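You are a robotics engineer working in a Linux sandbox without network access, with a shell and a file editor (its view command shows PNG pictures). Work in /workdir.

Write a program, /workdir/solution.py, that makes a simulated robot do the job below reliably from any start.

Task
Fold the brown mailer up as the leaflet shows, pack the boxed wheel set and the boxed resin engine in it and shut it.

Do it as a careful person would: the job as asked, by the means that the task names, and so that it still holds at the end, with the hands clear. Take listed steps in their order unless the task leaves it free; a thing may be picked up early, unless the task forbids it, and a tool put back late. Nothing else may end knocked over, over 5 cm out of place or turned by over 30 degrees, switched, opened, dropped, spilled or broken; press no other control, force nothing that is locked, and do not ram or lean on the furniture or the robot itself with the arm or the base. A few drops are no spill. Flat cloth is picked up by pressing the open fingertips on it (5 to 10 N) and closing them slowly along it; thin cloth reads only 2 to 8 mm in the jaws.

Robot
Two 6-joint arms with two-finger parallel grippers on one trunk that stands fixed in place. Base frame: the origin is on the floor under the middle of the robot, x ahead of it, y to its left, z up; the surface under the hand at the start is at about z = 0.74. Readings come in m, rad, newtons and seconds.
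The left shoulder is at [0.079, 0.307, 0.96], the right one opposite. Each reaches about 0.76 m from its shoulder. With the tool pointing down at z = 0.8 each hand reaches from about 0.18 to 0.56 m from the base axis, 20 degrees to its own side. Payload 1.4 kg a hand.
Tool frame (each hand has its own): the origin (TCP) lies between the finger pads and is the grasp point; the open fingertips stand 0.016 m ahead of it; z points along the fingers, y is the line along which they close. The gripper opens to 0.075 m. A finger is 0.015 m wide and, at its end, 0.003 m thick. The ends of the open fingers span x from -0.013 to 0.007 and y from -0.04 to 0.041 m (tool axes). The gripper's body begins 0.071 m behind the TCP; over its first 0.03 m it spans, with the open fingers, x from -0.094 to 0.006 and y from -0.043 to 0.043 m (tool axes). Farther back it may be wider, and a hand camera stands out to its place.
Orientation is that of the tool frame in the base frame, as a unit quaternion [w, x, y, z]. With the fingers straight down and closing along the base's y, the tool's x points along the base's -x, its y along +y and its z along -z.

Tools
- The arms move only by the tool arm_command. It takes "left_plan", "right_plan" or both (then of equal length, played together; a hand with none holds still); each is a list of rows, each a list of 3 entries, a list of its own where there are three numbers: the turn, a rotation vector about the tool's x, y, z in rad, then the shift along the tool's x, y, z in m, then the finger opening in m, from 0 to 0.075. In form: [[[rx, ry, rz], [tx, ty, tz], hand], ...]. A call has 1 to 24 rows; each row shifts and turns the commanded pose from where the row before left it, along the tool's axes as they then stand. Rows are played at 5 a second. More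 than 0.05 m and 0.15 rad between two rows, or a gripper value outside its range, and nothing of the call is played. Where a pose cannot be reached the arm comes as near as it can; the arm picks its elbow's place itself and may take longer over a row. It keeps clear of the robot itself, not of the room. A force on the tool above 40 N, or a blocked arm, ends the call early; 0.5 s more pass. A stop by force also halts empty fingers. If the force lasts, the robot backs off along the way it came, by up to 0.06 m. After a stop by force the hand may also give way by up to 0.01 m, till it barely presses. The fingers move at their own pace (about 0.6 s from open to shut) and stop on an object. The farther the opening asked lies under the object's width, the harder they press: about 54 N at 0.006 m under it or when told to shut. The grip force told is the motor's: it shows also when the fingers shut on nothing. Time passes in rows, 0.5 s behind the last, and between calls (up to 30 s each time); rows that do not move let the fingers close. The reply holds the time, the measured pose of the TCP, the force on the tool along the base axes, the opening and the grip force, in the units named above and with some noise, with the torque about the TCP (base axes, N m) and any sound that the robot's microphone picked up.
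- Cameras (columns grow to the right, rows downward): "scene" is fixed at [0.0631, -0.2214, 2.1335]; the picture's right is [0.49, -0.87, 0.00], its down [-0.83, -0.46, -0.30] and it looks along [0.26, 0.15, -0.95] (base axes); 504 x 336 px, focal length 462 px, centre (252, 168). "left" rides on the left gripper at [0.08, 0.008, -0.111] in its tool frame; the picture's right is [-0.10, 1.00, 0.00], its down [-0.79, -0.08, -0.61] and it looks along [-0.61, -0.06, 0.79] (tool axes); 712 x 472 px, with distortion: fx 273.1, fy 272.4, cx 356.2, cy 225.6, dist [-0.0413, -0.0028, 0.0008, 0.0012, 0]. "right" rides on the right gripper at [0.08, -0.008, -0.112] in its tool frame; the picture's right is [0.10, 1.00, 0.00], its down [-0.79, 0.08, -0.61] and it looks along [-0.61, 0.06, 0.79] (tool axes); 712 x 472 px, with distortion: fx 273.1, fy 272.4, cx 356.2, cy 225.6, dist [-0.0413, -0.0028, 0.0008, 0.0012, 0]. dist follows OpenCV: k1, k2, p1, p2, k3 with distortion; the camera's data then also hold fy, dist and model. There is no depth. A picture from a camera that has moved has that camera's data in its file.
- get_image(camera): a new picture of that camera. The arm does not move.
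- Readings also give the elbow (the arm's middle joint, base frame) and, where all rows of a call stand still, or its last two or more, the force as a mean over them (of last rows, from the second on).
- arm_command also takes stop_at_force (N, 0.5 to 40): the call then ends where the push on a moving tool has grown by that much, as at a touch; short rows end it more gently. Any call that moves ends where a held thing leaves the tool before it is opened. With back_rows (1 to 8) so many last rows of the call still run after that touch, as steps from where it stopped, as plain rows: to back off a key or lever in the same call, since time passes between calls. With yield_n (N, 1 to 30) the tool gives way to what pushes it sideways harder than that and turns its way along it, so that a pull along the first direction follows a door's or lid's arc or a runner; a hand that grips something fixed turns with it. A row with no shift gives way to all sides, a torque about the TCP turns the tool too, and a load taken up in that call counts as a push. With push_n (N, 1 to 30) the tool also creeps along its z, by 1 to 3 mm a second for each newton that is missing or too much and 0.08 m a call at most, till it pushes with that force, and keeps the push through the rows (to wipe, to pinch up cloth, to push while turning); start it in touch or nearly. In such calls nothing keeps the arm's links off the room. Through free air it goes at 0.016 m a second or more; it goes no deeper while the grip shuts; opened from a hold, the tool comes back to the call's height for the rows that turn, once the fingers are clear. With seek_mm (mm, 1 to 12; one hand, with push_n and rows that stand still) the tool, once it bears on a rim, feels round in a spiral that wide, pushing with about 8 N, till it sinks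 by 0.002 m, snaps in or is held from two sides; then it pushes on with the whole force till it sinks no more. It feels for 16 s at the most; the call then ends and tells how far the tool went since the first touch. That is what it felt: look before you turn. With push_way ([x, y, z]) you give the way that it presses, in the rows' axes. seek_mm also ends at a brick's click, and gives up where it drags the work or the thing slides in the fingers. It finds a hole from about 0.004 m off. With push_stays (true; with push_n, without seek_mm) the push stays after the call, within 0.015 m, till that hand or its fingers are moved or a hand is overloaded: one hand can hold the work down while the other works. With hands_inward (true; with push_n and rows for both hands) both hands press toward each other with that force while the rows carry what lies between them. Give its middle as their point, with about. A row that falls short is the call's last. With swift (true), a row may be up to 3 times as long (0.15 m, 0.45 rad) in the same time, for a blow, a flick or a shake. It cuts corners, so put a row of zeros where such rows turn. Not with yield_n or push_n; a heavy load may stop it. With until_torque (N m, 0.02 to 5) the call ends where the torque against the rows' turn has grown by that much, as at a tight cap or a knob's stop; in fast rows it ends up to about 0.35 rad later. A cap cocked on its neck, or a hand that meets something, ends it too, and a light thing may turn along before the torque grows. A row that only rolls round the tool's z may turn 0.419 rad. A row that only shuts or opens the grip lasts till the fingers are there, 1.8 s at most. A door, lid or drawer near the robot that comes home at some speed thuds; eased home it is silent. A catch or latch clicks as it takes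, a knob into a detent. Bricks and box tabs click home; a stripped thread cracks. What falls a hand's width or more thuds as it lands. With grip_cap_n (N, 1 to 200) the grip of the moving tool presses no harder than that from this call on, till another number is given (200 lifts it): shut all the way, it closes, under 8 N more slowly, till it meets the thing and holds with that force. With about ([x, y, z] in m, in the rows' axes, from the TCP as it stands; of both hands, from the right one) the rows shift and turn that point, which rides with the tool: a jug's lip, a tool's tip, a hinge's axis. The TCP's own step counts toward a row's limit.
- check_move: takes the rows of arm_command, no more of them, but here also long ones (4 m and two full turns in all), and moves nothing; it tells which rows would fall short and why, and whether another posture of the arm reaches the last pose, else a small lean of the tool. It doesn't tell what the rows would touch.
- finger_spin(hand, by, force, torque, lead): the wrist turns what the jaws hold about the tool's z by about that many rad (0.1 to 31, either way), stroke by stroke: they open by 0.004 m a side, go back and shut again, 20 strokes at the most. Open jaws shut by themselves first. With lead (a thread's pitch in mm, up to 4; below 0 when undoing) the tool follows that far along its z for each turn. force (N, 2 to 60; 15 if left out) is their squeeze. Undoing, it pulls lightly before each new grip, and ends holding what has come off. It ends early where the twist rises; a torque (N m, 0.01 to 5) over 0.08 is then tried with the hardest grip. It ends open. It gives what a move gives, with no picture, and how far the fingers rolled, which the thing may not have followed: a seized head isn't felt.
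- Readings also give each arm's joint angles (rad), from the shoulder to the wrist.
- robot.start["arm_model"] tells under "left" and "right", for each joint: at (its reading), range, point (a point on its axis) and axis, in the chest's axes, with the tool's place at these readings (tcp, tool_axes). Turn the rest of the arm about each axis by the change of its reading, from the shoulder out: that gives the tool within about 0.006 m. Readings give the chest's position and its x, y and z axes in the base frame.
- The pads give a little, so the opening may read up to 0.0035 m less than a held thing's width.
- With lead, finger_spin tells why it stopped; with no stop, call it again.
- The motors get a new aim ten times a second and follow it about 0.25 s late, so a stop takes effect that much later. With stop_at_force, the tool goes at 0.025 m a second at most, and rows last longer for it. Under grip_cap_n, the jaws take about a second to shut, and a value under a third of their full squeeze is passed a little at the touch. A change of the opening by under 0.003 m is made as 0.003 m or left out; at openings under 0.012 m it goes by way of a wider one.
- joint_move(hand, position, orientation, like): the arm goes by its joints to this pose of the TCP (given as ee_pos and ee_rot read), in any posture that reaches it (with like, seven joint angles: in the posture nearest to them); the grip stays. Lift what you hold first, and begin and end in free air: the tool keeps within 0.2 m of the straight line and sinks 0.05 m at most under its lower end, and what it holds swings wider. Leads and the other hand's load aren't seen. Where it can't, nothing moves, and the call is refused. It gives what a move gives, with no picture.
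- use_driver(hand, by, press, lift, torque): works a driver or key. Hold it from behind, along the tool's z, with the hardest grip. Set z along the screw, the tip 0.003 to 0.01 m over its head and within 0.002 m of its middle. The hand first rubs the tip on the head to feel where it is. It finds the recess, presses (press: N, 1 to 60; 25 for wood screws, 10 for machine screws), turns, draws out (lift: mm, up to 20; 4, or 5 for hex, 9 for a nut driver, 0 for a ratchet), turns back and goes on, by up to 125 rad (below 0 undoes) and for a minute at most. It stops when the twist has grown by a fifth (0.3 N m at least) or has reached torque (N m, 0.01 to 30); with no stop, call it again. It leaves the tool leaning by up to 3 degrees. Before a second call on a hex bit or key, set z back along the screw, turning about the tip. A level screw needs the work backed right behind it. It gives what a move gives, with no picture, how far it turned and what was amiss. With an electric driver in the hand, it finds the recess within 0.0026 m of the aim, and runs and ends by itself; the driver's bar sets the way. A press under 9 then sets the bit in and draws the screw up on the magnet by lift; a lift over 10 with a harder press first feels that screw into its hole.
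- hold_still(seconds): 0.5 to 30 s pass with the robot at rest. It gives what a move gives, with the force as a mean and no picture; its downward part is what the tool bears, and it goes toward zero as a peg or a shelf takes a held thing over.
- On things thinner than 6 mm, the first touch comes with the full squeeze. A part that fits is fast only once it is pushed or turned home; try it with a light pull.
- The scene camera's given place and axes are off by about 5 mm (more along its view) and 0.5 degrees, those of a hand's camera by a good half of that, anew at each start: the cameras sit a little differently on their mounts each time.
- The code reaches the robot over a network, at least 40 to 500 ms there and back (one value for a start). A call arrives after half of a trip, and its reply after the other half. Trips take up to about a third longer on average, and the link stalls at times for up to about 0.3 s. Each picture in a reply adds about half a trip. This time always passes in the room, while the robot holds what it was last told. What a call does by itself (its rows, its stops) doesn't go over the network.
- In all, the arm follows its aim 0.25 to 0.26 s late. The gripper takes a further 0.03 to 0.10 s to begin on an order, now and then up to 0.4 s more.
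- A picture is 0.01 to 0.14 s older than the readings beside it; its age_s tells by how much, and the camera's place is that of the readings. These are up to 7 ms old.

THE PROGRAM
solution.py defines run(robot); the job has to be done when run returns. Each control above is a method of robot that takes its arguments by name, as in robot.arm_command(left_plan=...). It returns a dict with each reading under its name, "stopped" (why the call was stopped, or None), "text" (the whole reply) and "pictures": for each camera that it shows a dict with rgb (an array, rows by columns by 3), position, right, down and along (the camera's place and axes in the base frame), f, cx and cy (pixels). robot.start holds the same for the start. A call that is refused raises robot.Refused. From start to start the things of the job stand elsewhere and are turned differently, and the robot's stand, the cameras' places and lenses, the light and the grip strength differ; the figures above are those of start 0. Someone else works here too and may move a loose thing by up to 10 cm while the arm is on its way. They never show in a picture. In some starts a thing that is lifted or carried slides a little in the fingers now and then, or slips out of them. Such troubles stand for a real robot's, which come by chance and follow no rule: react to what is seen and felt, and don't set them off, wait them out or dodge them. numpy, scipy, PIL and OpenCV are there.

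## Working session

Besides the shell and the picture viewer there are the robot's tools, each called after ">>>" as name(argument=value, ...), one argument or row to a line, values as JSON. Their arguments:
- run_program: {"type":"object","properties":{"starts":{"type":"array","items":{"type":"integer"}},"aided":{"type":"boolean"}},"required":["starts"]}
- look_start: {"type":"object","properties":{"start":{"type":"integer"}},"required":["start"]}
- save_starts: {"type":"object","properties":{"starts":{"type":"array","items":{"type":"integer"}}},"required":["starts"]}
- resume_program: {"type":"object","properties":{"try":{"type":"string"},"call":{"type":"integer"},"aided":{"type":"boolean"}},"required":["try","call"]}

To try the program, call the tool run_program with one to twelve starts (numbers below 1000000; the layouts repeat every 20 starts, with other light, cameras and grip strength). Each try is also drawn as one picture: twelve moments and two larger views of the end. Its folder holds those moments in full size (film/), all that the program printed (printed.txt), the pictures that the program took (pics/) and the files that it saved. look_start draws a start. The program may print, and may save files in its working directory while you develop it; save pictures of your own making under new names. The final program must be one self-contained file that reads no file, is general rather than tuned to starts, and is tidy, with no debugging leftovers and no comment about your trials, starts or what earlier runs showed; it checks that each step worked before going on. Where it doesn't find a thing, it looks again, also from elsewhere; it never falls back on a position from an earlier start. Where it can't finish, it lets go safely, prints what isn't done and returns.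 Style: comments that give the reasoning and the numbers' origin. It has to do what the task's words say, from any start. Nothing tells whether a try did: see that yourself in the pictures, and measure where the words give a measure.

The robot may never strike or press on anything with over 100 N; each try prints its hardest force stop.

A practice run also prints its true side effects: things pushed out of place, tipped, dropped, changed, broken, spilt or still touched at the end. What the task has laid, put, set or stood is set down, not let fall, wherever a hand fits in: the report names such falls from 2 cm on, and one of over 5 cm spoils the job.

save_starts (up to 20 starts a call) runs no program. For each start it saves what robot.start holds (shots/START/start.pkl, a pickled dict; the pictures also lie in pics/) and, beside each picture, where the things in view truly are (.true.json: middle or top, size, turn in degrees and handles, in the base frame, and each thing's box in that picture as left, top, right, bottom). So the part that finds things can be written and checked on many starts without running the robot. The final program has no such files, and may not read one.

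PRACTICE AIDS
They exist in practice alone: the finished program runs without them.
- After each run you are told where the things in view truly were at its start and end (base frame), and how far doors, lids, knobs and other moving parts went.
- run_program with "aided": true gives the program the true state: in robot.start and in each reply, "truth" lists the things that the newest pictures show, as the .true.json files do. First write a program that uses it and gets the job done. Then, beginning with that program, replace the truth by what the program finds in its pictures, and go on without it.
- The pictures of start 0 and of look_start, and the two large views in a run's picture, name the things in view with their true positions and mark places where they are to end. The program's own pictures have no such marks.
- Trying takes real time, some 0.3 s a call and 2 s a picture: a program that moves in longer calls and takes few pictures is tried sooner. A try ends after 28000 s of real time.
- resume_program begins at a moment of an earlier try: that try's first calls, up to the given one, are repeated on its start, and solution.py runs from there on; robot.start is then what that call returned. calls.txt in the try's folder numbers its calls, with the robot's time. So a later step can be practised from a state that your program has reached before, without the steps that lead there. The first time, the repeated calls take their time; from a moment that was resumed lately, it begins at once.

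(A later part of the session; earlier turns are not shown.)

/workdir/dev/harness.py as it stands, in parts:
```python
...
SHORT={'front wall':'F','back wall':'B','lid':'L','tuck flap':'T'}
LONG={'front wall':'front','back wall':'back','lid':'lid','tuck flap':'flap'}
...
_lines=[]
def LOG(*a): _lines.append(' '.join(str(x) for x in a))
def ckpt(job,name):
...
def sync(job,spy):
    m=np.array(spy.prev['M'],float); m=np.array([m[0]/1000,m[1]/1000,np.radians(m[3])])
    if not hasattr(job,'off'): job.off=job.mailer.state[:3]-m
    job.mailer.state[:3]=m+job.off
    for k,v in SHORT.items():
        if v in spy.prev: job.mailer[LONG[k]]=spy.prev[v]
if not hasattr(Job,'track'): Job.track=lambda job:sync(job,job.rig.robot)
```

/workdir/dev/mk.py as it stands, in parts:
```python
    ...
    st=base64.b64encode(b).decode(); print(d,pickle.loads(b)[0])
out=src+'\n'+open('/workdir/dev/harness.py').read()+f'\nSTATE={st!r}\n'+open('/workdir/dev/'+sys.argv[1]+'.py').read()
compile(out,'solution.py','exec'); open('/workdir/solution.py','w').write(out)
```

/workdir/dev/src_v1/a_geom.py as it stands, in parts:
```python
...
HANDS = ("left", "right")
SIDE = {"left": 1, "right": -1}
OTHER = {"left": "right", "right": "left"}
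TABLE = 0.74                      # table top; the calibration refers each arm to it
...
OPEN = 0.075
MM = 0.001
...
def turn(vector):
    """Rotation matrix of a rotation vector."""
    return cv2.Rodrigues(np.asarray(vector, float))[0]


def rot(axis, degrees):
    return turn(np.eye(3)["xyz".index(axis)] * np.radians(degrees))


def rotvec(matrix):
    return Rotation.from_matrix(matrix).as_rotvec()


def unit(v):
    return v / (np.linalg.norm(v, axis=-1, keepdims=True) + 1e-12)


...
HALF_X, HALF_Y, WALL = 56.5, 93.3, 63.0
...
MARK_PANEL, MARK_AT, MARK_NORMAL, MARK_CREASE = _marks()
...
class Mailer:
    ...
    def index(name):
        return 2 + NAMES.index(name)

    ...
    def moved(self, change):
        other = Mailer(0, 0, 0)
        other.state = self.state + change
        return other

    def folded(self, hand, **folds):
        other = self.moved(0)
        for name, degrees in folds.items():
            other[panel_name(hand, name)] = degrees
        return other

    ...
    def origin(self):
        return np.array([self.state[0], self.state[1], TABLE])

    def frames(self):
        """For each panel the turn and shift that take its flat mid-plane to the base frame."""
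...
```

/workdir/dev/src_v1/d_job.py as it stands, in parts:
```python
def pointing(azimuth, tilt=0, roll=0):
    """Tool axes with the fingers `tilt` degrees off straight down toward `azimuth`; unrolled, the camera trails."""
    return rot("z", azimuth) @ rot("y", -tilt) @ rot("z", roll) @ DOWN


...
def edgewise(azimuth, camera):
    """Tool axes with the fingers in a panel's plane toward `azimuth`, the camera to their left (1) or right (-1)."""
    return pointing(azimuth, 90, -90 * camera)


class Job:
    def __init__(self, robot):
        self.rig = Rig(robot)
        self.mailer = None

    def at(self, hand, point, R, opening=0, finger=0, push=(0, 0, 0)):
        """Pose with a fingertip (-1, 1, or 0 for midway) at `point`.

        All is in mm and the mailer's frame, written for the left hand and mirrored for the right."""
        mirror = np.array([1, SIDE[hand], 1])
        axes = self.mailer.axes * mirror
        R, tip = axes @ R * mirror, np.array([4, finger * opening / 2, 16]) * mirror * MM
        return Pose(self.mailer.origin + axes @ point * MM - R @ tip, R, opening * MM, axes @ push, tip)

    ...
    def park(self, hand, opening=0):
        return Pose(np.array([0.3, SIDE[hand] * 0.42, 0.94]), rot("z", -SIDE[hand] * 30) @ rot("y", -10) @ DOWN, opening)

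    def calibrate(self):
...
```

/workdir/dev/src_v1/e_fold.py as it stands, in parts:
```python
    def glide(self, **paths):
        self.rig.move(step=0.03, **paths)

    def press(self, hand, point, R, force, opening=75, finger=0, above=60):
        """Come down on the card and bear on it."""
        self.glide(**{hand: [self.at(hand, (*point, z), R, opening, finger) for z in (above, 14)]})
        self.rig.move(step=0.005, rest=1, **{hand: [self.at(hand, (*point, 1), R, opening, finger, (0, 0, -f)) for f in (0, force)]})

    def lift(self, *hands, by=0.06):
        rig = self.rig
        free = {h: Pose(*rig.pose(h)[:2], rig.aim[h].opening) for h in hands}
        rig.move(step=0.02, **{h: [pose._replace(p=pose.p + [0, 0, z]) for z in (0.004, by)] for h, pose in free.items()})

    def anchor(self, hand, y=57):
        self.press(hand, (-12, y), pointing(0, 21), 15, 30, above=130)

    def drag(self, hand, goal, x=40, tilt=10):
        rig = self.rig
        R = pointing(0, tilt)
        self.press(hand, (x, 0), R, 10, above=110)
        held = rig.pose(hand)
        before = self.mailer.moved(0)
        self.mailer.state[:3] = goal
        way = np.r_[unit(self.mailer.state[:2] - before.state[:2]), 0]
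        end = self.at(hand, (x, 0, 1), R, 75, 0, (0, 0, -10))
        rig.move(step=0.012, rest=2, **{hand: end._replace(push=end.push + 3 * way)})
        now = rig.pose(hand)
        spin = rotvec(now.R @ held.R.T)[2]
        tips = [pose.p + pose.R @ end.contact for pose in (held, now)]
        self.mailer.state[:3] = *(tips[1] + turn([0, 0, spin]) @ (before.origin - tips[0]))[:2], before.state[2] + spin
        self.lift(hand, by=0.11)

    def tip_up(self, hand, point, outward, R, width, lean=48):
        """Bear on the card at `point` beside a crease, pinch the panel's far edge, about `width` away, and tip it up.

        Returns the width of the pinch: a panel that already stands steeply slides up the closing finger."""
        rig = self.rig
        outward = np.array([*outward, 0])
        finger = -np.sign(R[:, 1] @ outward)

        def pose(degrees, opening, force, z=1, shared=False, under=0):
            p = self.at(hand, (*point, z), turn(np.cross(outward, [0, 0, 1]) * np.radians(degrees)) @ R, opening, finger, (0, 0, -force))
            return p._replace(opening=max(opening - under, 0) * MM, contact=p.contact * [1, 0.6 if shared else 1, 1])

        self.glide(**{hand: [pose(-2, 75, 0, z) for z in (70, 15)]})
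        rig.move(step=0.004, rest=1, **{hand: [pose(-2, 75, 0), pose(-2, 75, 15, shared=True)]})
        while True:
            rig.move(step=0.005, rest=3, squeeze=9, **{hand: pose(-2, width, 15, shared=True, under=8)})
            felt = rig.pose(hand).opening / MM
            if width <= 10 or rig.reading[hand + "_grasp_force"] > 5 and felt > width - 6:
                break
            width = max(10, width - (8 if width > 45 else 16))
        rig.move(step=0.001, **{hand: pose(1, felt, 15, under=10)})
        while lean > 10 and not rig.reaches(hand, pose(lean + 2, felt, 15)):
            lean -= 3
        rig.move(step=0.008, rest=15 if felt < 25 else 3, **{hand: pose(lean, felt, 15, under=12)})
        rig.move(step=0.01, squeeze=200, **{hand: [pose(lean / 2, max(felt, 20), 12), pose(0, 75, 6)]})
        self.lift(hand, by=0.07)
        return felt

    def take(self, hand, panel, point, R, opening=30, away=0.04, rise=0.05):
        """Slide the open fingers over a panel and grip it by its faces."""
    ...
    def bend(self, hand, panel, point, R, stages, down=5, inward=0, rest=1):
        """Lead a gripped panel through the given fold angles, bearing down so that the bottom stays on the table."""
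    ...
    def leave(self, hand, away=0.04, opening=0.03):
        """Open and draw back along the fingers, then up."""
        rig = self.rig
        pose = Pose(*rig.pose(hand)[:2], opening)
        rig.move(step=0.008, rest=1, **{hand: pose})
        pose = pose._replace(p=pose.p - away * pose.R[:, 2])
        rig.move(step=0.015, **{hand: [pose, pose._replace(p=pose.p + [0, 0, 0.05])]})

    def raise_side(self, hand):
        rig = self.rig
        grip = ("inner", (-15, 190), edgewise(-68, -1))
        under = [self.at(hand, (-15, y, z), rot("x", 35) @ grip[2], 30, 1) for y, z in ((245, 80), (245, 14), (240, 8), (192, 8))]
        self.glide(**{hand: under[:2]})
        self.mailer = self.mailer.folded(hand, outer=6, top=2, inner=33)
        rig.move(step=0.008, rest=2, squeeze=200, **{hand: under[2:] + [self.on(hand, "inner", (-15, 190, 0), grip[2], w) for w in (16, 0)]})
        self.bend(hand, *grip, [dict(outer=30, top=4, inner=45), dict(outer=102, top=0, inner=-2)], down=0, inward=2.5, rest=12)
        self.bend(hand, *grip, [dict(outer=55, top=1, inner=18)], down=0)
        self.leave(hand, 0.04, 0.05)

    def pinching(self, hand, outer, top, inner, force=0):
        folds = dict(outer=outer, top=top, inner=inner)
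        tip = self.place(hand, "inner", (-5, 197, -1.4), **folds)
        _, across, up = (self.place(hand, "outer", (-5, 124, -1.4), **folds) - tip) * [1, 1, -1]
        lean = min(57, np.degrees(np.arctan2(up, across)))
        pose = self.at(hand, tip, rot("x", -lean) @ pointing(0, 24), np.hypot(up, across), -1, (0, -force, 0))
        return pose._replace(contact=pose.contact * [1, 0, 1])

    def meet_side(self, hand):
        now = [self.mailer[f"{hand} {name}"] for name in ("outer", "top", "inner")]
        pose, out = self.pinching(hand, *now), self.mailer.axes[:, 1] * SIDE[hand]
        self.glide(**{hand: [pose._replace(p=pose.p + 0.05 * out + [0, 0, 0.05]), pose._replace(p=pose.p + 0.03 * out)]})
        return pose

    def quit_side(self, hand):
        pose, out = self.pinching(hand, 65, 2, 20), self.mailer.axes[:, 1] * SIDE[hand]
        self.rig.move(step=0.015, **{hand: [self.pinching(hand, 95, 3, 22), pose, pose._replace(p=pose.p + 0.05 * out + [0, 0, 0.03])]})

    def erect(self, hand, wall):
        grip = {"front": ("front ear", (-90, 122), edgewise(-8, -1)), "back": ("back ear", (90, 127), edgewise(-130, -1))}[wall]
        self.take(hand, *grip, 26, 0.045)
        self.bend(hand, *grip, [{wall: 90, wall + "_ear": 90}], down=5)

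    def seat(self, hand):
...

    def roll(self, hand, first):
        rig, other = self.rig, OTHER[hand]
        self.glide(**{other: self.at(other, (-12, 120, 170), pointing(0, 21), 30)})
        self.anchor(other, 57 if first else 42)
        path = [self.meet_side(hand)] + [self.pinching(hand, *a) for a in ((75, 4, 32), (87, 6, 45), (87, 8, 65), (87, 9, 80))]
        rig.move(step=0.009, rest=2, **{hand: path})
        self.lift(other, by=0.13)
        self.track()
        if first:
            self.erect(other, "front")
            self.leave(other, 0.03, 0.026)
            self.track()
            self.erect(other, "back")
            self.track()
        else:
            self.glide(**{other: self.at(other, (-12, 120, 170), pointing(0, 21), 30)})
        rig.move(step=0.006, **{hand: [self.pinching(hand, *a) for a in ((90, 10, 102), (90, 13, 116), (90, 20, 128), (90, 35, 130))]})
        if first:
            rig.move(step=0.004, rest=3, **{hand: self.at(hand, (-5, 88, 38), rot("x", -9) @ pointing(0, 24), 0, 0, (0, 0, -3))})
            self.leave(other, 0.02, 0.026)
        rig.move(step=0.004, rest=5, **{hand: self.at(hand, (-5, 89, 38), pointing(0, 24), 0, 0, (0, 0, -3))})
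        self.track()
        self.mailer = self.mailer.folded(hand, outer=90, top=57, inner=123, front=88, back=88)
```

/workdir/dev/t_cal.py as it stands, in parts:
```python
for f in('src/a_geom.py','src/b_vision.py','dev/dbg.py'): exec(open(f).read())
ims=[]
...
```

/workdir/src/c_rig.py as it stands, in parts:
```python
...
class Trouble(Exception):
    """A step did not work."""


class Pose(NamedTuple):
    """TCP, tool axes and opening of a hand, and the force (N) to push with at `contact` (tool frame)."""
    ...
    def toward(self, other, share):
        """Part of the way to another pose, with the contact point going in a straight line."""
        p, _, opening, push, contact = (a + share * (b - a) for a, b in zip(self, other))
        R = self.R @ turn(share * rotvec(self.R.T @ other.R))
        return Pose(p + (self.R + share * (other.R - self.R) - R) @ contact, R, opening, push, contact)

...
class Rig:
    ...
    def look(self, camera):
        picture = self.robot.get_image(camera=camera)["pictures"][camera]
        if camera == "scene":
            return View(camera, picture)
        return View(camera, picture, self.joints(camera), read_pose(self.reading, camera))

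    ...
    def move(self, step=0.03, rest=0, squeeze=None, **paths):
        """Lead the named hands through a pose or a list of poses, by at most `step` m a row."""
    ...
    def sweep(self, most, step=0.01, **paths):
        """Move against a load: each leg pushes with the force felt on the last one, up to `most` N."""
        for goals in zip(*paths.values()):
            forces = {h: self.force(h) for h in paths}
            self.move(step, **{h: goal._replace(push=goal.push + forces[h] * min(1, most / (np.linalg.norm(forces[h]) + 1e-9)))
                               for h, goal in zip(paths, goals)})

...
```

```bash
cd /workdir; python3 - <<'EOF'
s=open('src/a_geom.py').read()
s+='''class Item(NamedTuple):
    """One of the boxes to pack: its size (mm), and where it lies, with its length along `yaw`."""
    name: str
    size: tuple
    origin: np.ndarray = None
    yaw: float = 0.0

    @property
    def axes(self):
        return turn([0, 0, self.yaw])


ITEMS = Item("wheel set", (85, 48, 19)), Item("resin engine", (75, 45, 18))


'''
open('src/a_geom.py','w').write(s)
s=open('src/d_job.py').read()
s+='''
    def lookout(self, hand):
        """A pose from which a hand's camera sees the mailer past the shut fingers."""
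        if self.mailer["left inner"] > 70 and self.mailer["right inner"] > 70 and self.mailer["right top"] > 75:
            return self.at(hand, (-50, 210, 240), pointing(-62, 40))
        return self.at(hand, (-60, 145, 200), pointing(-56, 16))

    def survey(self, *hands):
        """Look at the mailer with the given hands, or both, and update its place and folds."""
        hands = hands or HANDS
        self.glide(**{h: self.lookout(h) for h in hands})
        self.track([self.rig.look(h) for h in HANDS])

    def aside(self, hand):
        self.glide(**{hand: self.park(hand)})

    def let_go(self):
        rig = self.rig
        rig.aim = {h: rig.pose(h) for h in HANDS}
        rig.move(step=0.01, squeeze=200, **{h: pose._replace(opening=min(OPEN, pose.opening + 0.016)) for h, pose in rig.aim.items()})
        rig.move(step=0.015, **{h: pose._replace(p=pose.p - 0.05 * pose.R[:, 2] + [0, 0, 0.04]) for h, pose in rig.aim.items()})

    def step(self, what, done, action, *arguments, tries=3):
        """Do something until the pictures show that it is done."""
        for _ in range(tries):
            if done():
                return
            self.note(what)
            try:
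                action(*arguments)
            except Trouble as trouble:
                LOG('TROUBLE', trouble)
                self.let_go()
            self.survey()
        if not done():
            raise Failure(what)
'''
open('src/d_job.py','w').write(s)
s=open('src/c_rig.py').read()
s=s.replace('''    """A step did not work."""
''','''    """A move did not work; the step may be tried again."""


class Failure(Exception):
    """A step did not work in spite of new tries."""
''')
open('src/c_rig.py','w').write(s)
s=open('src/e_fold.py').read()
a=s.index('    def drag('); b=s.index('    def tip_up(')
s=s[:a]+'''    def shove(self, hand, end):
        """Slide what the fingertips bear on along the table, till the hand is at `end`."""
        rig = self.rig
        way = unit((end.p - rig.aim[hand].p) * [1, 1, 0])
        rig.move(step=0.012, rest=2, **{hand: end._replace(push=end.push - 0.4 * end.push[2] * way)})

    def drag(self, x):
        rig, flat = self.rig, self.mailer["front"] < 30
        hand = "left" if self.mailer.state[1] > 0 else "right"
        point, R = ((35, 0), pointing(0, 10)) if flat else ((-8, 0), pointing(0, 21))
        self.aside(OTHER[hand])
        self.press(hand, point, R, 10, above=110)
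        held, before = rig.pose(hand), self.mailer.moved(0)
        self.mailer.state[:3] = x, 0, 0
        end = self.at(hand, (*point, 1), R, 75, 0, (0, 0, -10))
        self.shove(hand, end)
        now = rig.pose(hand)
        spin = rotvec(now.R @ held.R.T)[2]
        tips = [pose.p + pose.R @ end.contact for pose in (held, now)]
        self.mailer.state[:3] = *(tips[1] + turn([0, 0, spin]) @ (before.origin - tips[0]))[:2], before.state[2] + spin
        self.lift(hand, by=0.11)

    def centre(self, x, slack=0.012):
        """Bring the mailer square before the robot, `x` m ahead, where both hands reach all round it."""
        self.step("bring the mailer within reach", lambda: np.all(np.abs(self.mailer.state[:3] - [x, 0, 0]) < [slack, 0.035, 0.1]),
                  self.drag, x, tries=4)

'''+s[b:]
s=s.replace('''    def raise_side(self, hand):
        rig = self.rig
''','''    def expect(self, hand, **folds):
        self.mailer = self.mailer.folded(hand, **folds)

    def tip_ear(self, hand):
        self.aside(OTHER[hand])
        self.tip_up(hand, (82, 79), (0, 1), pointing(0, 27), 63, 4)
        self.expect(hand, back_ear=60)

    def start_back(self, hand):
        self.aside(OTHER[hand])
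        grip = "back ear", (82, 118), edgewise(-102, -1)
        self.take(hand, *grip)
        self.bend(hand, *grip, [dict(back=30, back_ear=62), dict(back=76)], rest=8)
        self.bend(hand, *grip, [dict(back=36, back_ear=60)], down=2)
        self.leave(hand)

    def hook_side(self, hand):
        self.aside(OTHER[hand])
        self.tip_up(hand, (-3, 158), (0, 1), pointing(0, 20), 68, 2)
        self.expect(hand, inner=20)

    def raise_front(self, hand):
        self.aside(OTHER[hand])
        width = 71
        for stroke in range(6):
            width = self.tip_up(hand, (-45 if stroke else -49, 55), (-1, 0), pointing(-90, 28), width)
            if width < 25:
                break
        self.expect(hand, front=75)

    def fold_front_ear(self, hand):
        self.press(OTHER[hand], (0, 150), pointing(-90, 30), 15, above=110)
        self.expect(hand, front_ear=max(18, self.mailer[hand + " front ear"]))
        grip = "front ear", (-93, 113), edgewise(-10, -1)
        self.take(hand, *grip, 50)
        self.bend(hand, *grip, [dict(front=86, front_ear=40), dict(front_ear=116)], rest=15)
        self.bend(hand, *grip, [dict(front_ear=75)], down=2)
        self.leave(hand, opening=0.04)
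        self.lift(OTHER[hand])
        self.expect(hand, front=76, front_ear=65)

    def raise_back(self, hand):
        self.press(OTHER[hand], (0, 185), pointing(-90, 38), 15, above=110)
        grip = "back ear", (91, 129), edgewise(-123, -1)
        self.take(hand, *grip, 26)
        self.bend(hand, *grip, [dict(back=a, back_ear=b) for a, b in ((55, 55), (80, 25), (90, 0), (115, -4), (140, -10))], down=8, rest=25)
        self.bend(hand, *grip, [dict(back=90, back_ear=0)])
        self.finish_back_ear(hand, grip)

    def fold_back_ear(self, hand):
        self.press(OTHER[hand], (-12, 150), pointing(-90, 35), 15, 60, above=110)
        self.expect(hand, back_ear=max(20, self.mailer[hand + " back ear"]))
        grip = "back ear", (91, 127), edgewise(-120, -1)
        self.take(hand, *grip, 52)
        self.finish_back_ear(hand, grip)

    def finish_back_ear(self, hand, grip):
        self.bend(hand, *grip, [dict(back=86, back_ear=60), dict(back_ear=116)], rest=15)
        self.bend(hand, *grip, [dict(back_ear=66)], down=2)
        self.leave(hand, 0.005, 0.024)
        self.lift(OTHER[hand])
        self.expect(hand, back=77)

    def raise_side(self, hand):
        rig = self.rig
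        self.aside(hand)
        self.anchor(OTHER[hand])
''')
s=s.replace('''        self.leave(hand, 0.04, 0.05)
''','''        self.leave(hand, 0.04, 0.05)
        self.lift(OTHER[hand], by=0.12)
        self.expect(hand, outer=46, inner=21)
''')
s=s.replace('''    def quit_side(self, hand):
        pose, out =''','''    def overbend_side(self, hand):
        self.aside(hand)
        self.anchor(OTHER[hand], 62)
        path = [self.pinching(hand, *a) for a in ((70, 3, 28), (95, 4, 32, 1), (112, 4, 32, 2), (123, 4, 32, 2.5))]
        self.rig.move(step=0.012, rest=12, **{hand: [self.meet_side(hand)] + path})
        pose, out =''')
s=s.replace('''pose._replace(p=pose.p + 0.05 * out + [0, 0, 0.03])]})
''','''pose._replace(p=pose.p + 0.05 * out + [0, 0, 0.03])]})
        self.lift(OTHER[hand], by=0.14)
        self.expect(hand, outer=59, front_ear=78, back_ear=78, front=63, back=58)
''')
# tip_up with strokes
s=s.replace("def tip_up(self, hand, point, outward, R, width, lean=48):","def tip_up(self, hand, point, outward, R, width, strokes=1, lean=48):")
s=s.replace('''        self.lift(hand, by=0.07)
        return felt
''','''        self.lift(hand, by=0.07)
        return self.tip_up(hand, point, outward, R, felt, strokes - 1) if strokes > 1 and felt > 40 else felt
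''')
a=s.index('    def roll(')
s=s[:a]+'''    def roll(self, hand, first):
        rig, other = self.rig, OTHER[hand]
        self.aside(hand)
        self.anchor(other, 57 if first else 42)
        path = [self.meet_side(hand)] + [self.pinching(hand, *a) for a in ((75, 4, 32), (87, 6, 45), (87, 8, 65), (87, 9, 80))]
        rig.move(step=0.009, rest=2, **{hand: path})
        self.expect(hand, outer=88, top=9, inner=72, front_ear=88, back_ear=88)
        self.lift(other, by=0.13)
        self.survey(other)
        if first:
            self.erect(other, "front")
            self.leave(other, 0.03, 0.026)
            self.survey(other)
            self.erect(other, "back")
        rig.move(step=0.006, **{hand: [self.pinching(hand, *a) for a in ((90, 10, 102), (90, 13, 116), (90, 20, 128), (90, 35, 130))]})
        if first:
            rig.move(step=0.004, rest=3, **{hand: self.at(hand, (-5, 88, 38), rot("x", -9) @ pointing(0, 24), 0, 0, (0, 0, -3))})
            self.leave(other, 0.02, 0.026)
        rig.move(step=0.004, rest=5, **{hand: self.at(hand, (-5, 89, 38), pointing(0, 24), 0, 0, (0, 0, -3))})
        self.expect(hand, outer=90, top=57, inner=123, front=88, back=88)
        if rig.pose(hand).opening > 0.013:
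            raise Trouble("the inner wall jams")
        self.survey(other)
        self.seat(hand)
        self.expect(hand, top=90, inner=90)

    def press_home(self, hand):
        self.aside(OTHER[hand])
        path = [self.at(hand, (-10, 86, z), toward(18, 5, 180), 2, 0, (0, 0, -f)) for z, f in ((130, 0), (82, 0), (66, 0), (65, 25))]
        self.glide(**{hand: path[:2]})
        self.rig.move(step=0.004, rest=6, **{hand: path[2:]})
        self.lift(hand)

    def fold(self):
        def past(panel, degrees):
            return lambda: self.mailer[panel] > degrees

        self.step("raise an ear of the back wall", past("left back ear", 42), self.tip_ear, "left")
        self.step("raise the back wall", past("back", 20), self.start_back, "left")
        self.centre(0.36)
        for hand in HANDS:
            self.step(f"lift the {hand} side off the table", past(hand + " inner", 12), self.hook_side, hand)
        self.step("raise the front wall", past("front", 64), self.raise_front, "right")
        for hand in HANDS:
            self.step(f"fold the {hand} front ear", past(hand + " front ear", 52), self.fold_front_ear, hand)
        self.step("stand the back wall up", past("back", 66), self.raise_back, "left")
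        for hand in HANDS:
            self.step(f"fold the {hand} back ear", past(hand + " back ear", 52), self.fold_back_ear, hand)
        self.centre(0.395)
        for hand in HANDS[::-1]:
            self.step(f"raise the {hand} side", past(hand + " outer", 35), self.raise_side, hand)
        self.step("bend the right side in", past("right outer", 53), self.overbend_side, "right")
        for hand in HANDS:
            self.step(f"roll the {hand} side over the ears", past(hand + " top", 72), self.roll, hand, hand == "left")
        for hand in HANDS[::-1]:
            self.press_home(hand)
        self.survey()
'''
open('src/e_fold.py','w').write(s)
open('src/f_pack.py','w').write('''
    def room(self, point):
        """Distance on the table from a point to the mailer as seen from above."""
        Rs, ts = self.mailer.frames()
        marks = np.einsum("nij,nj->ni", Rs[MARK_PANEL], MARK_AT) + ts[MARK_PANEL]
        return np.linalg.norm((marks - point)[:, :2], axis=1).min()

    def slide(self, item):
        """Bear on an item and slide it to a free place beside the work, where a hand can take it whichever way it lies."""
        rig = self.rig
        hand = "left" if item.origin[1] > self.mailer.state[1] else "right"
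        places = [np.array([x, SIDE[hand] * 0.345, TABLE]) for x in np.arange(0.45, 0.54, 0.01)]
        goal = max(places, key=lambda place: min(self.room(place), 0.08))
        corner = np.array([item.origin[0], *goal[1:]])

        def pose(place, z, force=0):
            return self.at(hand, (0, 0, z), pointing(0, tilt), 20, 0, (0, 0, -force), item._replace(origin=place, yaw=0))

        for tilt in range(20, 41, 5):
            if rig.ease(hand, [pose(place, z) for place in (item.origin, corner) for z in (20, 80)]) > 20:
                break
        top = item.size[2] - 2
        self.glide(**{hand: [pose(item.origin, z) for z in (90, top + 12)]})
        rig.move(step=0.005, rest=1, **{hand: [pose(item.origin, top, force) for force in (0, 5)]})
        for place in (corner, goal):
            self.shove(hand, pose(place, top, 5))
        self.lift(hand, by=0.08)
        self.seen[item.name] = goal

    def make_room(self):
        for kind in ITEMS:
            for _ in range(4):
                item = self.locate(kind)
                if abs(item.origin[1]) > 0.315:
                    break
                self.slide(item)
            else:
                raise Failure(f"move the {kind.name} out of the way")

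    def grip(self, hand, item, z, opening):
        return self.at(hand, (-10, 0, z), pointing(0, 22), opening, frame=item)

    def pack(self, kind):
        rig = self.rig
        for _ in range(6):
            item = self.locate(kind)
            x, y, _ = (item.origin - self.mailer.origin) @ self.mailer.axes / MM
            if abs(x) < HALF_X and abs(y) < HALF_Y:
                return
            hand = "left" if y > 0 else "right"
            ease, item = max(((rig.ease(hand, [self.grip(hand, way, z, 75) for z in (4, 60)]), way)
                              for way in (item, item._replace(yaw=item.yaw + np.pi))), key=lambda pair: pair[0])
            if ease < 15 or abs(y) < 290:
                self.slide(item)
                continue
            self.glide(**{hand: [self.grip(hand, item, z, 75) for z in (110, 35)], OTHER[hand]: self.park(OTHER[hand])})
            rig.look(hand)
            rig.move(step=0.008, rest=1, **{hand: self.grip(hand, item, 4, 75)})
            rig.move(step=0.015, rest=7, squeeze=12, **{hand: self.grip(hand, item, 4, 0)})

            def over(x, y, z, opening=0):
                return self.at(hand, (x, y, z), pointing(0, 22), opening)

            self.glide(**{hand: [self.grip(hand, item, 18, 0), over(0, 280, 18), over(-25, 165, 18), over(-25, 150, 85), over(-20, 34, 85), over(-8, 34, 75)]})
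            rig.look(hand)
            rig.move(step=0.01, **{hand: over(-8, 34, 12)})
            rig.move(step=0.004, rest=1, **{hand: over(-8, 34, 4)})
            rig.move(step=0.015, rest=3, **{hand: over(-8, 34, 4, kind.size[1] + 8)})
            rig.move(step=0.015, squeeze=200, **{hand: over(-8, 34, 110, kind.size[1] + 8)})
            self.seen[kind.name] = over(2, 34, 0).p
            self.survey()
        raise Failure(f"pack the {kind.name}")
''')
open('src/g_lid.py','w').write('''
    def holding(self, hand, z, opening, force=0, y=50):
        return self.at(hand, (-57, y, z), pointing(-90, 54), opening, 0, (0, 0, -force))

    def hold_box(self, hand):
        """Grip the front wall and bear down; the hand leans far out, so that the lid's flap clears it."""
        self.glide(**{hand: [self.holding(hand, 100, 25, y=170), self.holding(hand, 88, 25)], OTHER[hand]: self.park(OTHER[hand])})
        self.rig.move(step=0.01, squeeze=200, rest=2, **{hand: [self.holding(hand, 51, opening) for opening in (25, 0)]})
        self.rig.move(step=0.01, **{hand: self.holding(hand, 51, 0, 9)})

    def free_box(self, hand):
        self.rig.move(step=0.015, **{hand: [self.holding(hand, *a) for a in ((51, 0), (51, 25), (51, 25), (85, 25))]})
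        self.glide(**{hand: self.holding(hand, 100, 25, y=170)})

    def crease_wing(self, hand):
        self.hold_box(OTHER[hand])
        grip = "wing", (185, 121), edgewise(-135, -1)
        self.take(hand, *grip, 40)
        self.bend(hand, *grip, [dict(wing=113, lid=-3)], down=0, rest=12)
        self.bend(hand, *grip, [dict(wing=65)], down=0)
        self.leave(hand, 0.045, 0.03)
        self.aside(hand)
        self.free_box(OTHER[hand])

    def crease_flap(self, hand):
        self.hold_box(OTHER[hand])
        grip = "flap", (262, 30), edgewise(-140, -1)
        self.take(hand, *grip, 40, rise=0)
        self.bend(hand, *grip, [dict(lid=-10, flap=50), dict(lid=-22, flap=102)], down=0, rest=12)
        self.bend(hand, *grip, [dict(lid=-5, flap=57)], down=0)
        self.leave(hand, 0.045, 0.03)
        self.aside(hand)
        self.free_box(OTHER[hand])
        self.expect(hand, lid=-2, flap=52)

    def astride(self, hand, point, tilt, opening, finger):
        """Fingers closing along x, with the one nearer to the robot (-1) or the farther one (1) at `point`."""
        R = pointing(0, tilt, -90)
        return self.at(hand, point, R, opening, finger * np.sign(R[0, 1]))

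    def pinch_flap(self, hand):
        def pose(x, z, opening, tilt=15, y=5):
            return self.astride(hand, (x, y, z), tilt, opening, -1)

        self.glide(**{hand: [pose(40, 225, 70, 28, 200), pose(42, 222, 70, 28)], OTHER[hand]: self.park(OTHER[hand])})
        path = [pose(*a) for a in ((42, 198, 70, 25), (20, 188, 70, 20), (1, 170, 70), (-1, 150, 64), (6, 133, 56), (19, 131, 22))]
        self.rig.move(step=0.007, rest=12, **{hand: path})
        self.expect(hand, lid=3, flap=83)
        self.rig.move(step=0.01, **{hand: [pose(6, 135, 60), pose(-8, 165, 70), pose(-8, 200, 70, 25)]})
        self.glide(**{hand: pose(-8, 200, 70, 25, 220)})

    def pinch_wing(self, hand):
        self.hold_box(OTHER[hand])
        R = rot("y", 90 - self.mailer["back"] - self.mailer["lid"]) @ pointing(-90, 71)
        path = [self.at(hand, self.place(hand, "lid", (163, y, ahead)), R, opening, -np.sign(R[0, 1]))
                for ahead, y, opening in ((50, 190, 60), (34, 125, 60), (36, 83, 58), (33, 64, 54), (27, 56, 44), (9, 55, 11), (36, 170, 58))]
        self.glide(**{hand: path[:2]})
        self.rig.move(step=0.007, rest=12, **{hand: path[2:6]})
        self.expect(hand, wing=91)
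        self.rig.move(step=0.01, **{hand: [path[4], path[2]]})
        self.glide(**{hand: path[6]})
        self.free_box(OTHER[hand])

    def tuck(self, hand):
        rig = self.rig

        def corner(lid, flap, tilt, wider=0, up=0, y=0):
            tip = self.place(hand, "flap", (265, y, -1.4), lid=lid, flap=flap)
            edge, hinge = (self.place(hand, "lid", (x, y, -1.4), lid=lid) - tip for x in (229, 119))
            _, across, along = pointing(0, tilt, -90).T
            other = edge + (hinge - edge) * (edge @ along) / ((edge - hinge) @ along)
            return self.astride(hand, tip + [0, 0, up], tilt, min(75, max(abs(other @ across), abs(edge @ across)) + wider), -1)

        def on_lid(lid, tilt, opening):
            return self.astride(hand, self.place(hand, "lid", (194, 0, -1.4), lid=lid), tilt, opening, 1)

        now = self.mailer["lid"], self.mailer["flap"]
        self.glide(**{hand: [corner(*now, 25, 30, 35, y) for y in (200, 0)], OTHER[hand]: self.park(OTHER[hand])})
        rig.move(step=0.006, **{hand: [corner(now[0] + a, *b) for a, *b in ((0, now[1] + 2, 22, 25), (6, 100, 16, 20), (10, 113, 12, 8), (12, 113, 12))]})
        stages = (20, 113, 12), (30, 113, 12), (40, 113, 12), (48, 114, 17), (55, 115, 23), (61, 115, 27), (66, 114, 28), (69, 112, 26)
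        rig.sweep(5, 0.006, **{hand: [corner(*stage) for stage in stages if stage[0] > now[0] + 14]})
        rig.sweep(8, 0.006, **{hand: [on_lid(*a) for a in ((73, 12, 45), (76, 10, 62), (83, 10, 62), (90, 10, 62))]})
        rig.move(step=0.005, rest=10, **{hand: on_lid(90, 10, 62)._replace(push=np.array([0, 0, -16.0]))})
        self.expect(hand, lid=90, flap=90)
        self.lift(hand, by=0.1)

    def shut(self):
        def past(panel, degrees):
            return lambda: self.mailer[panel] > degrees

        for hand in HANDS:
            self.step(f"crease the {hand} wing of the lid", past(hand + " wing", 48), self.crease_wing, hand)
        self.step("crease the tuck flap", past("flap", 42), self.crease_flap, "right")
        self.step("fold the tuck flap in", past("flap", 72), self.pinch_flap, "right")
        for hand in HANDS[::-1]:
            self.step(f"fold the {hand} wing in", past(hand + " wing", 87), self.pinch_wing, hand)
        self.step("shut the lid", past("lid", 86), self.tuck, "left")

    def prepare(self):
        self.make_room()
        Rs, ts = self.mailer.frames()
        far = (np.einsum("nij,nj->ni", Rs[MARK_PANEL], MARK_AT) + ts[MARK_PANEL])[:, 0].max()
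        self.survey()
        self.centre(np.clip(far - 0.277, 0.275, 0.36))
''')
s=open('src/d_job.py').read()
s=s.replace("finger=0, push=(0, 0, 0)):\n        \"\"\"Pose with","finger=0, push=(0, 0, 0), frame=None):\n        \"\"\"Pose with")
s=s.replace('''        mirror = np.array([1, SIDE[hand], 1])
        axes = self.mailer.axes * mirror''','''        mirror, frame = np.array([1, SIDE[hand], 1]), frame or self.mailer
        axes = frame.axes * mirror''').replace("Pose(self.mailer.origin + axes @ point","Pose(frame.origin + axes @ point")
s=s.replace("        self.mailer = None\n","        self.mailer = None\n        self.seen = {}\n")
open('src/d_job.py','w').write(s)
s=open('dev/harness.py').read()
s=s[:s.index("if not hasattr(Job,'track')")]
s+='''def _state(m): return ' '.join('%s=%.0f'%(SHORT[k],m[v]) for k,v in LONG.items() if abs(m[v])>2)
def _track(job,views):
    sync(job,job.rig.robot); LOG('  M',job.rig.robot.prev['M'],_state(job.mailer))
def _locate(job,kind):
    spy=job.rig.robot; k=('boxed '+kind.name)[6:11]
    job.rig.look('scene'); sync(job,spy)
    x,y,_,yaw,_=spy.prev[k]; h='left' if y>0 else 'right'
    if job.room(np.array([x/1000,y/1000,0]))>0.04:
        job.glide(**{h:job.at(h,(-15,0,110),pointing(0,35 if x>560 else 25),0,frame=kind._replace(origin=np.array([x/1000,y/1000,TABLE])))})
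    job.rig.look(h); x,y,_,yaw,_=spy.prev[k]; LOG('  item',k,spy.prev[k])
    return kind._replace(origin=np.array([x/1000+job.off[0],y/1000+job.off[1],TABLE]),yaw=np.radians(yaw))
def _note(job,what): ckpt(job,str(job.rig.robot.n)); _lines[-1]='STEP %d %s t=%.0f'%(job.rig.robot.n,what,job.rig.reading['time'])
Job.note=_note
if not hasattr(Job,'track'): Job.track=_track
if not hasattr(Job,'locate'): Job.locate=_locate
'''
open('dev/harness.py','w').write(s)
EOF
cat > dev/x1.py <<'EOF'
def experiment(job,spy):
    spy.verbose=True; job.seen={}
    if job.mailer is None: job.calibrate(); sync(job,spy); ckpt(job,'cal')
    job.prepare(); job.fold()
    for kind in ITEMS: job.note('pack'); job.pack(kind)
    job.shut()
    job.glide(**{h:job.park(h) for h in HANDS})
EOF
sed -n '/def crease/,/def take/p' runs/035_start16/solution.py | cut -c1-200; cut -c1-120 runs/035_start16/log.txt | head -36
```

```text
    def crease(self, hand, point, outward, R, width, lean, strokes=6):
        """Bear on the card at `point` beside a crease, pinch the panel's far edge and tip it up, stroke by stroke."""
        rig = self.rig
        outward = np.array([*outward, 0])
        finger = -np.sign(R[:, 1] @ outward)

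        def pose(degrees, opening, force, z=1, shared=False, under=0):
            p = self.at(hand, (*point, z), turn(np.cross(outward, [0, 0, 1]) * np.radians(degrees)) @ R, opening, finger, (0, 0, -force))
            return p._replace(opening=(opening - under) * MM, contact=p.contact * [1, 0.3 if shared else 1, 1])

        self.glide(**{hand: [pose(-2, 75, 0, z) for z in (70, 15)]})
        rig.move(step=0.004, rest=1, **{hand: [pose(-2, 75, 0), pose(-2, 75, 18, shared=True)]})
        for stroke in range(strokes):
            if stroke:
                rig.move(step=0.01, **{hand: pose(-2, 75, 14)})
            while width > 8:
                rig.move(step=0.005, rest=3, squeeze=10, **{hand: pose(-2, width, 18, shared=True, under=8)})
                felt = rig.pose(hand).opening / MM
                if rig.reading[hand + "_grasp_force"] > 7 and felt > width - 5:
                    width = felt
                    break
                width = max(8, width - (8 if width > 45 else 20))
            rig.move(step=0.001, **{hand: pose(1, width, 18, under=8)})
            rig.move(step=0.008, **{hand: pose(lean, width, 18 if width > 12 else 8, under=8)})
            rig.move(step=0.01, squeeze=200, **{hand: pose(lean / 3, 75, 12)})
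            if width < 12:
                break
            width -= 6
        self.lift(hand, by=0.075)

# ---- development harness
import pickle, base64, time, traceback
np.set_printoptions(precision=1,suppress=True,linewidth=220)
SHORT={'front wall':'F','back wall':'B','lid':'L','tuck flap':'T'}
LONG={'front wall':'front','back wall':'back','lid':'lid','tuck flap':'flap'}
for _h in HANDS:
    for _a,_b,_c in(('front ear','fe','front ear'),('back ear','be','back ear'),('outer wall','o','outer'),('wall top','t','top'),('inner wall','i','inner'),('lid wing','w','wing')):
        SHORT[_h+' '+_a]=_h[0]+_b; LONG[_h+' '+_a]=_h+' '+_c
class Spy:
    def __init__(s,robot,n=0):
        s._r=robot; s.start=robot.start; s.Refused=robot.Refused; s.n=n; s.log=[]; s.truth=robot.start.get('truth'); s.rig=None; s.job=None; s.verbose=False; s.prev={}
    def true_mailer(s):
        return s.prev
    def changes(s):
        out=[]
        for t in s.truth or []:
            n=t['name']
            if n=='brown mailer': k,v='M',(round(t['centre'][0]*1000),round(t['centre'][1]*1000),round(t['centre'][2]*1000-741),round(t['yaw']+90),t['tilt'])
            elif n.startswith('boxed'): k,v=n[6:11],(round(t['centre'][0]*1000),round(t['centre'][1]*1000),round(t['centre'][2]*1000-749),round(t['yaw']),t['tilt'])
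            elif 'now' in t and n[13:] in SHORT: k,v=SHORT[n[13:]],round(t['now'])
            else: continue
            if s.prev.get(k,0)!=v: out.append(f'{k}={v}'.replace(' ',''))
            s.prev[k]=v
        return ' '.join(out)
    def __getattr__(s,name):
        def call(**kw):
            r=getattr(s._r,name)(**kw); s.n+=1; s.truth=r.get('truth')
            ex={k:v for k,v in r.items() if not k.startswith(('left_','right_','chest','text','time','truth','pictures','taken','stops so','stopped in')) and 'joints allow' not in k and v}
            ch=s.changes(); msg=''
            e=dict(n=s.n,name=name,r={k:v for k,v in r.items() if k!='pictures'},true=dict(s.prev))
            if name=='get_image':
                e.update(cam=kw['camera'],pic=r['pictures'][kw['camera']],reading={k:v for k,v in s.rig.reading.items() if k!='pictures'},x=s.rig.calibration.x.copy()); msg='pic '+kw['camera']
                if getattr(s.job,'mailer',None) is not None: e['state']=s.job.mailer.state.copy()
            elif 'left_ee_pos' in r and s.rig:
                s.rig.reading=r; m=getattr(s.job,'mailer',None)
                for h in HANDS:
                    if h+'_plan' in kw and m is not None:
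                        p,R,g,*_=s.rig.pose(h); f=lambda v:','.join('%.0f'%x for x in v); mir=np.array([1,SIDE[h],1])
                        tips=[m.axes.T@(p+R@[0.004,k*SIDE[h]*g/2,0.016]-m.origin)*1000*mir for k in((-1,1) if g>0.006 else (0,))]
                        msg+=' %s %s F%s%s'%(h[0].upper(),'|'.join(map(f,tips)),','.join('%.1f'%x for x in m.axes.T@s.rig.force(h)*mir),' g%.0f/%.0f'%(g*1000,r[h+'_grasp_force']) if g>0.0005 else '')
                msg=msg.replace(', ',',')
                e['poses']={h:tuple(s.rig.pose(h)) for h in HANDS}; e['cmd']=dict(s.rig.command)
            s.log.append(e)
            if s.verbose or ex: LOG(s.n,msg,ch,ex or '')
            return r
        return call
_lines=[]
def LOG(*a): _lines.append(' '.join(str(x) for x in a))
def ckpt(job,name):
    spy=job.rig.robot; job.rig.robot=None
    def st(o):
        if isinstance(o,(Rig,Calibration,Arm,Mailer)): return ('__obj__',type(o).__name__,st(o.__dict__))
        if isinstance(o,Pose): return tuple(o)
        if isinstance(o,dict): return {k:st(v) for k,v in o.items() if k!='pictures'}
        return o
    pickle.dump((spy.n,spy.prev,st(job.__dict__)),open(f'ck_{name}.pkl','wb')); job.rig.robot=spy
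    LOG('CKPT',name,spy.n)
def restore(o):
    if isinstance(o,tuple) and len(o)==3 and isinstance(o[0],str) and o[0]=='__obj__':
        x=object.__new__(globals()[o[1]]); x.__dict__.update(restore(o[2]))
        if o[1]=='Rig': x.__dict__.setdefault('slack',{h:np.zeros(6) for h in HANDS})
        return x
    if isinstance(o,dict): return {k:restore(v) for k,v in o.items()}
    return o
def run(robot):
    if STATE:
        n,prev,d=pickle.loads(base64.b64decode(STATE)); spy=Spy(robot,n); spy.prev=prev
        job=object.__new__(Job); job.__dict__.update(restore(d)); job.rig.robot=spy; job.rig.aim={h:Pose(*a) for h,a in job.rig.aim.items()}
    else:
        spy=Spy(robot); job=Job(spy)
    spy.rig=job.rig; spy.job=job
    try: experiment(job,spy)
    except Exception as x: LOG([(f.name,f.line[:60]) for f in traceback.extract_tb(x.__traceback__)[1:]],repr(x)); print('EXC')
    ckpt(job,'end')
    pickle.dump(spy.log,open('log.pkl','wb')); open('log.txt','w').write('\n'.join(_lines)+'\n')
def thing(spy,name):
    t=[t for t in spy.truth if t['name']==name]; return t[0] if t else None
def sync(job,spy):
    m=np.array(spy.prev['M'],float); m=np.array([m[0]/1000,m[1]/1000,np.radians(m[3])])
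    if not hasattr(job,'off'): job.off=job.mailer.state[:3]-m
    job.mailer.state[:3]=m+job.off

STATE='gASV8HEAAAAAAABLJH2UKIwBTZQoTWMBSvj///9LAEsCSwB0lIwFd2hlZWyUKE07Aku9SwBKfv///0sAdJSMBXJlc2lulChNPQJK5v7//0sASs////9LAHSUjANyZmWUSwCMAnJ0lEsAjAJyb5RLAIwCcmmUSwCMAmxplEsAjAJsdJRLAIwDbGZllEsAjAJsb
def experiment(job,spy):
    rig=job.rig; at=job.at
    spy.verbose=True
    for h in HANDS:
        sync(job,spy)
        job.crease(h,(82,79),(0,1),pointing(0,27),63,48)
        job.glide(**{h:job.park(h)}); ckpt(job,h)
37  L 82,80,15|82,155,12 F-0.0,-0.1,-0.0 g75/0  
38  L 78,82,-1|78,157,-3 F0.0,-0.4,-18.3 g75/0 M=(355,-8,1,2,0) 
39  L 78,85,-1|78,145,-3 F0.3,-0.3,-18.5 g61/7 M=(355,-6,1,2,0) 
40  L 78,84,-1|78,145,-2 F0.3,-0.4,-18.8 g61/7  
41  L 78,83,-1|78,144,-1 F0.5,-0.9,-19.6 g61/6 lbe=1 
42  L 78,86,-1|77,143,0 F0.9,-1.6,-20.7 g57/16 lbe=3 
43  L 79,88,-1|78,145,2 F0.3,-1.1,-19.2 g57/13 lbe=5 
44  L 77,85,1|77,117,37 F0.3,-0.5,-17.3 g48/0 M=(355,-9,1,1,0) lbe=20 
45  L 79,89,1|79,160,25 F-0.4,-1.1,-12.7 g74/0 M=(354,-8,1,1,0) 
46  L 79,90,-0|79,165,0 F0.6,-1.9,-16.4 g75/0 lbe=15 
47  L 78,91,-1|77,140,-1 F0.9,-1.1,-20.0 g50/8 lbe=14 
48  L 78,90,-0|77,140,2 F0.5,-1.4,-19.9 g50/7 lbe=18 
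49  L 75,86,1|75,117,37 F0.5,-0.7,-18.2 g47/9 lbe=66 
50  L 77,90,2|78,160,26 F0.1,-1.3,-13.7 g74/0 lbe=26 
51  L 77,92,-0|77,166,2 F0.7,-2.3,-17.2 g74/0 lbe=17 
52  L 76,91,-0|75,140,0 F1.2,-1.7,-21.4 g50/16 M=(354,-7,1,1,0) lbe=14 
53  L 76,92,-0|75,141,3 F0.8,-1.7,-20.7 g49/11 lbe=16 
54  L 74,86,1|74,117,37 F0.5,-0.6,-18.1 g48/8 M=(353,-6,1,0,0) lbe=64 
55  L 77,87,1|77,158,25 F0.5,-1.0,-13.6 g74/0 M=(352,-9,1,-1,0) lbe=30 
56  L 77,88,-0|78,162,-0 F0.8,-1.6,-16.3 g75/0 lbe=25 
57  L 77,87,-1|76,134,-1 F1.1,-1.3,-20.5 g47/10 M=(352,-8,1,-1,0) 
58  L 76,88,-0|76,135,2 F0.5,-1.1,-19.7 g47/9 lbe=28 
59  L 73,84,3|74,111,35 F0.9,0.1,-18.8 g41/9 lbe=80 
60  L 75,86,1|76,156,24 F0.9,-0.7,-13.8 g74/0 lbe=38 
61  L 75,87,-1|75,161,-0 F0.8,-1.5,-16.4 g74/0  
62  L 74,87,-0|73,126,-1 F1.4,-1.0,-20.8 g39/0 lbe=44 
63  L 74,87,-0|74,99,-1 F1.3,-0.7,-20.2 g12/0 lbe=77 
64  L 74,88,-0 F0.9,-0.3,-19.5 g2/13 M=(356,-11,1,2,0) lbe=91 
65  L 84,54,0|83,65,9 F3.0,5.0,-8.9 g13/15 M=(372,-45,0,3,0) lbe=114 B=3 
66  L 88,57,1|88,131,16 F-0.7,2.3,-9.5 g75/0 M=(371,-44,1,2,0) lbe=60 lw=1 B=0 
67  L 88,55,75|88,128,90 F0.1,0.3,0.5 g75/0 M=(371,-44,0,2,0) 
68  L -48,432,184 F0.1,-0.2,-0.1  
CKPT left 68
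69  R 78,79,14|78,154,12 F-0.0,-0.0,-0.0 g75/0  
70  R 75,80,-1|75,155,-4 F0.3,-0.2,-18.3 g75/0 M=(371,-44,1,2,0) 
71  R 76,82,-1|75,145,-3 F0.7,-0.3,-18.9 g63/7 M=(371,-47,1,2,0) 
```

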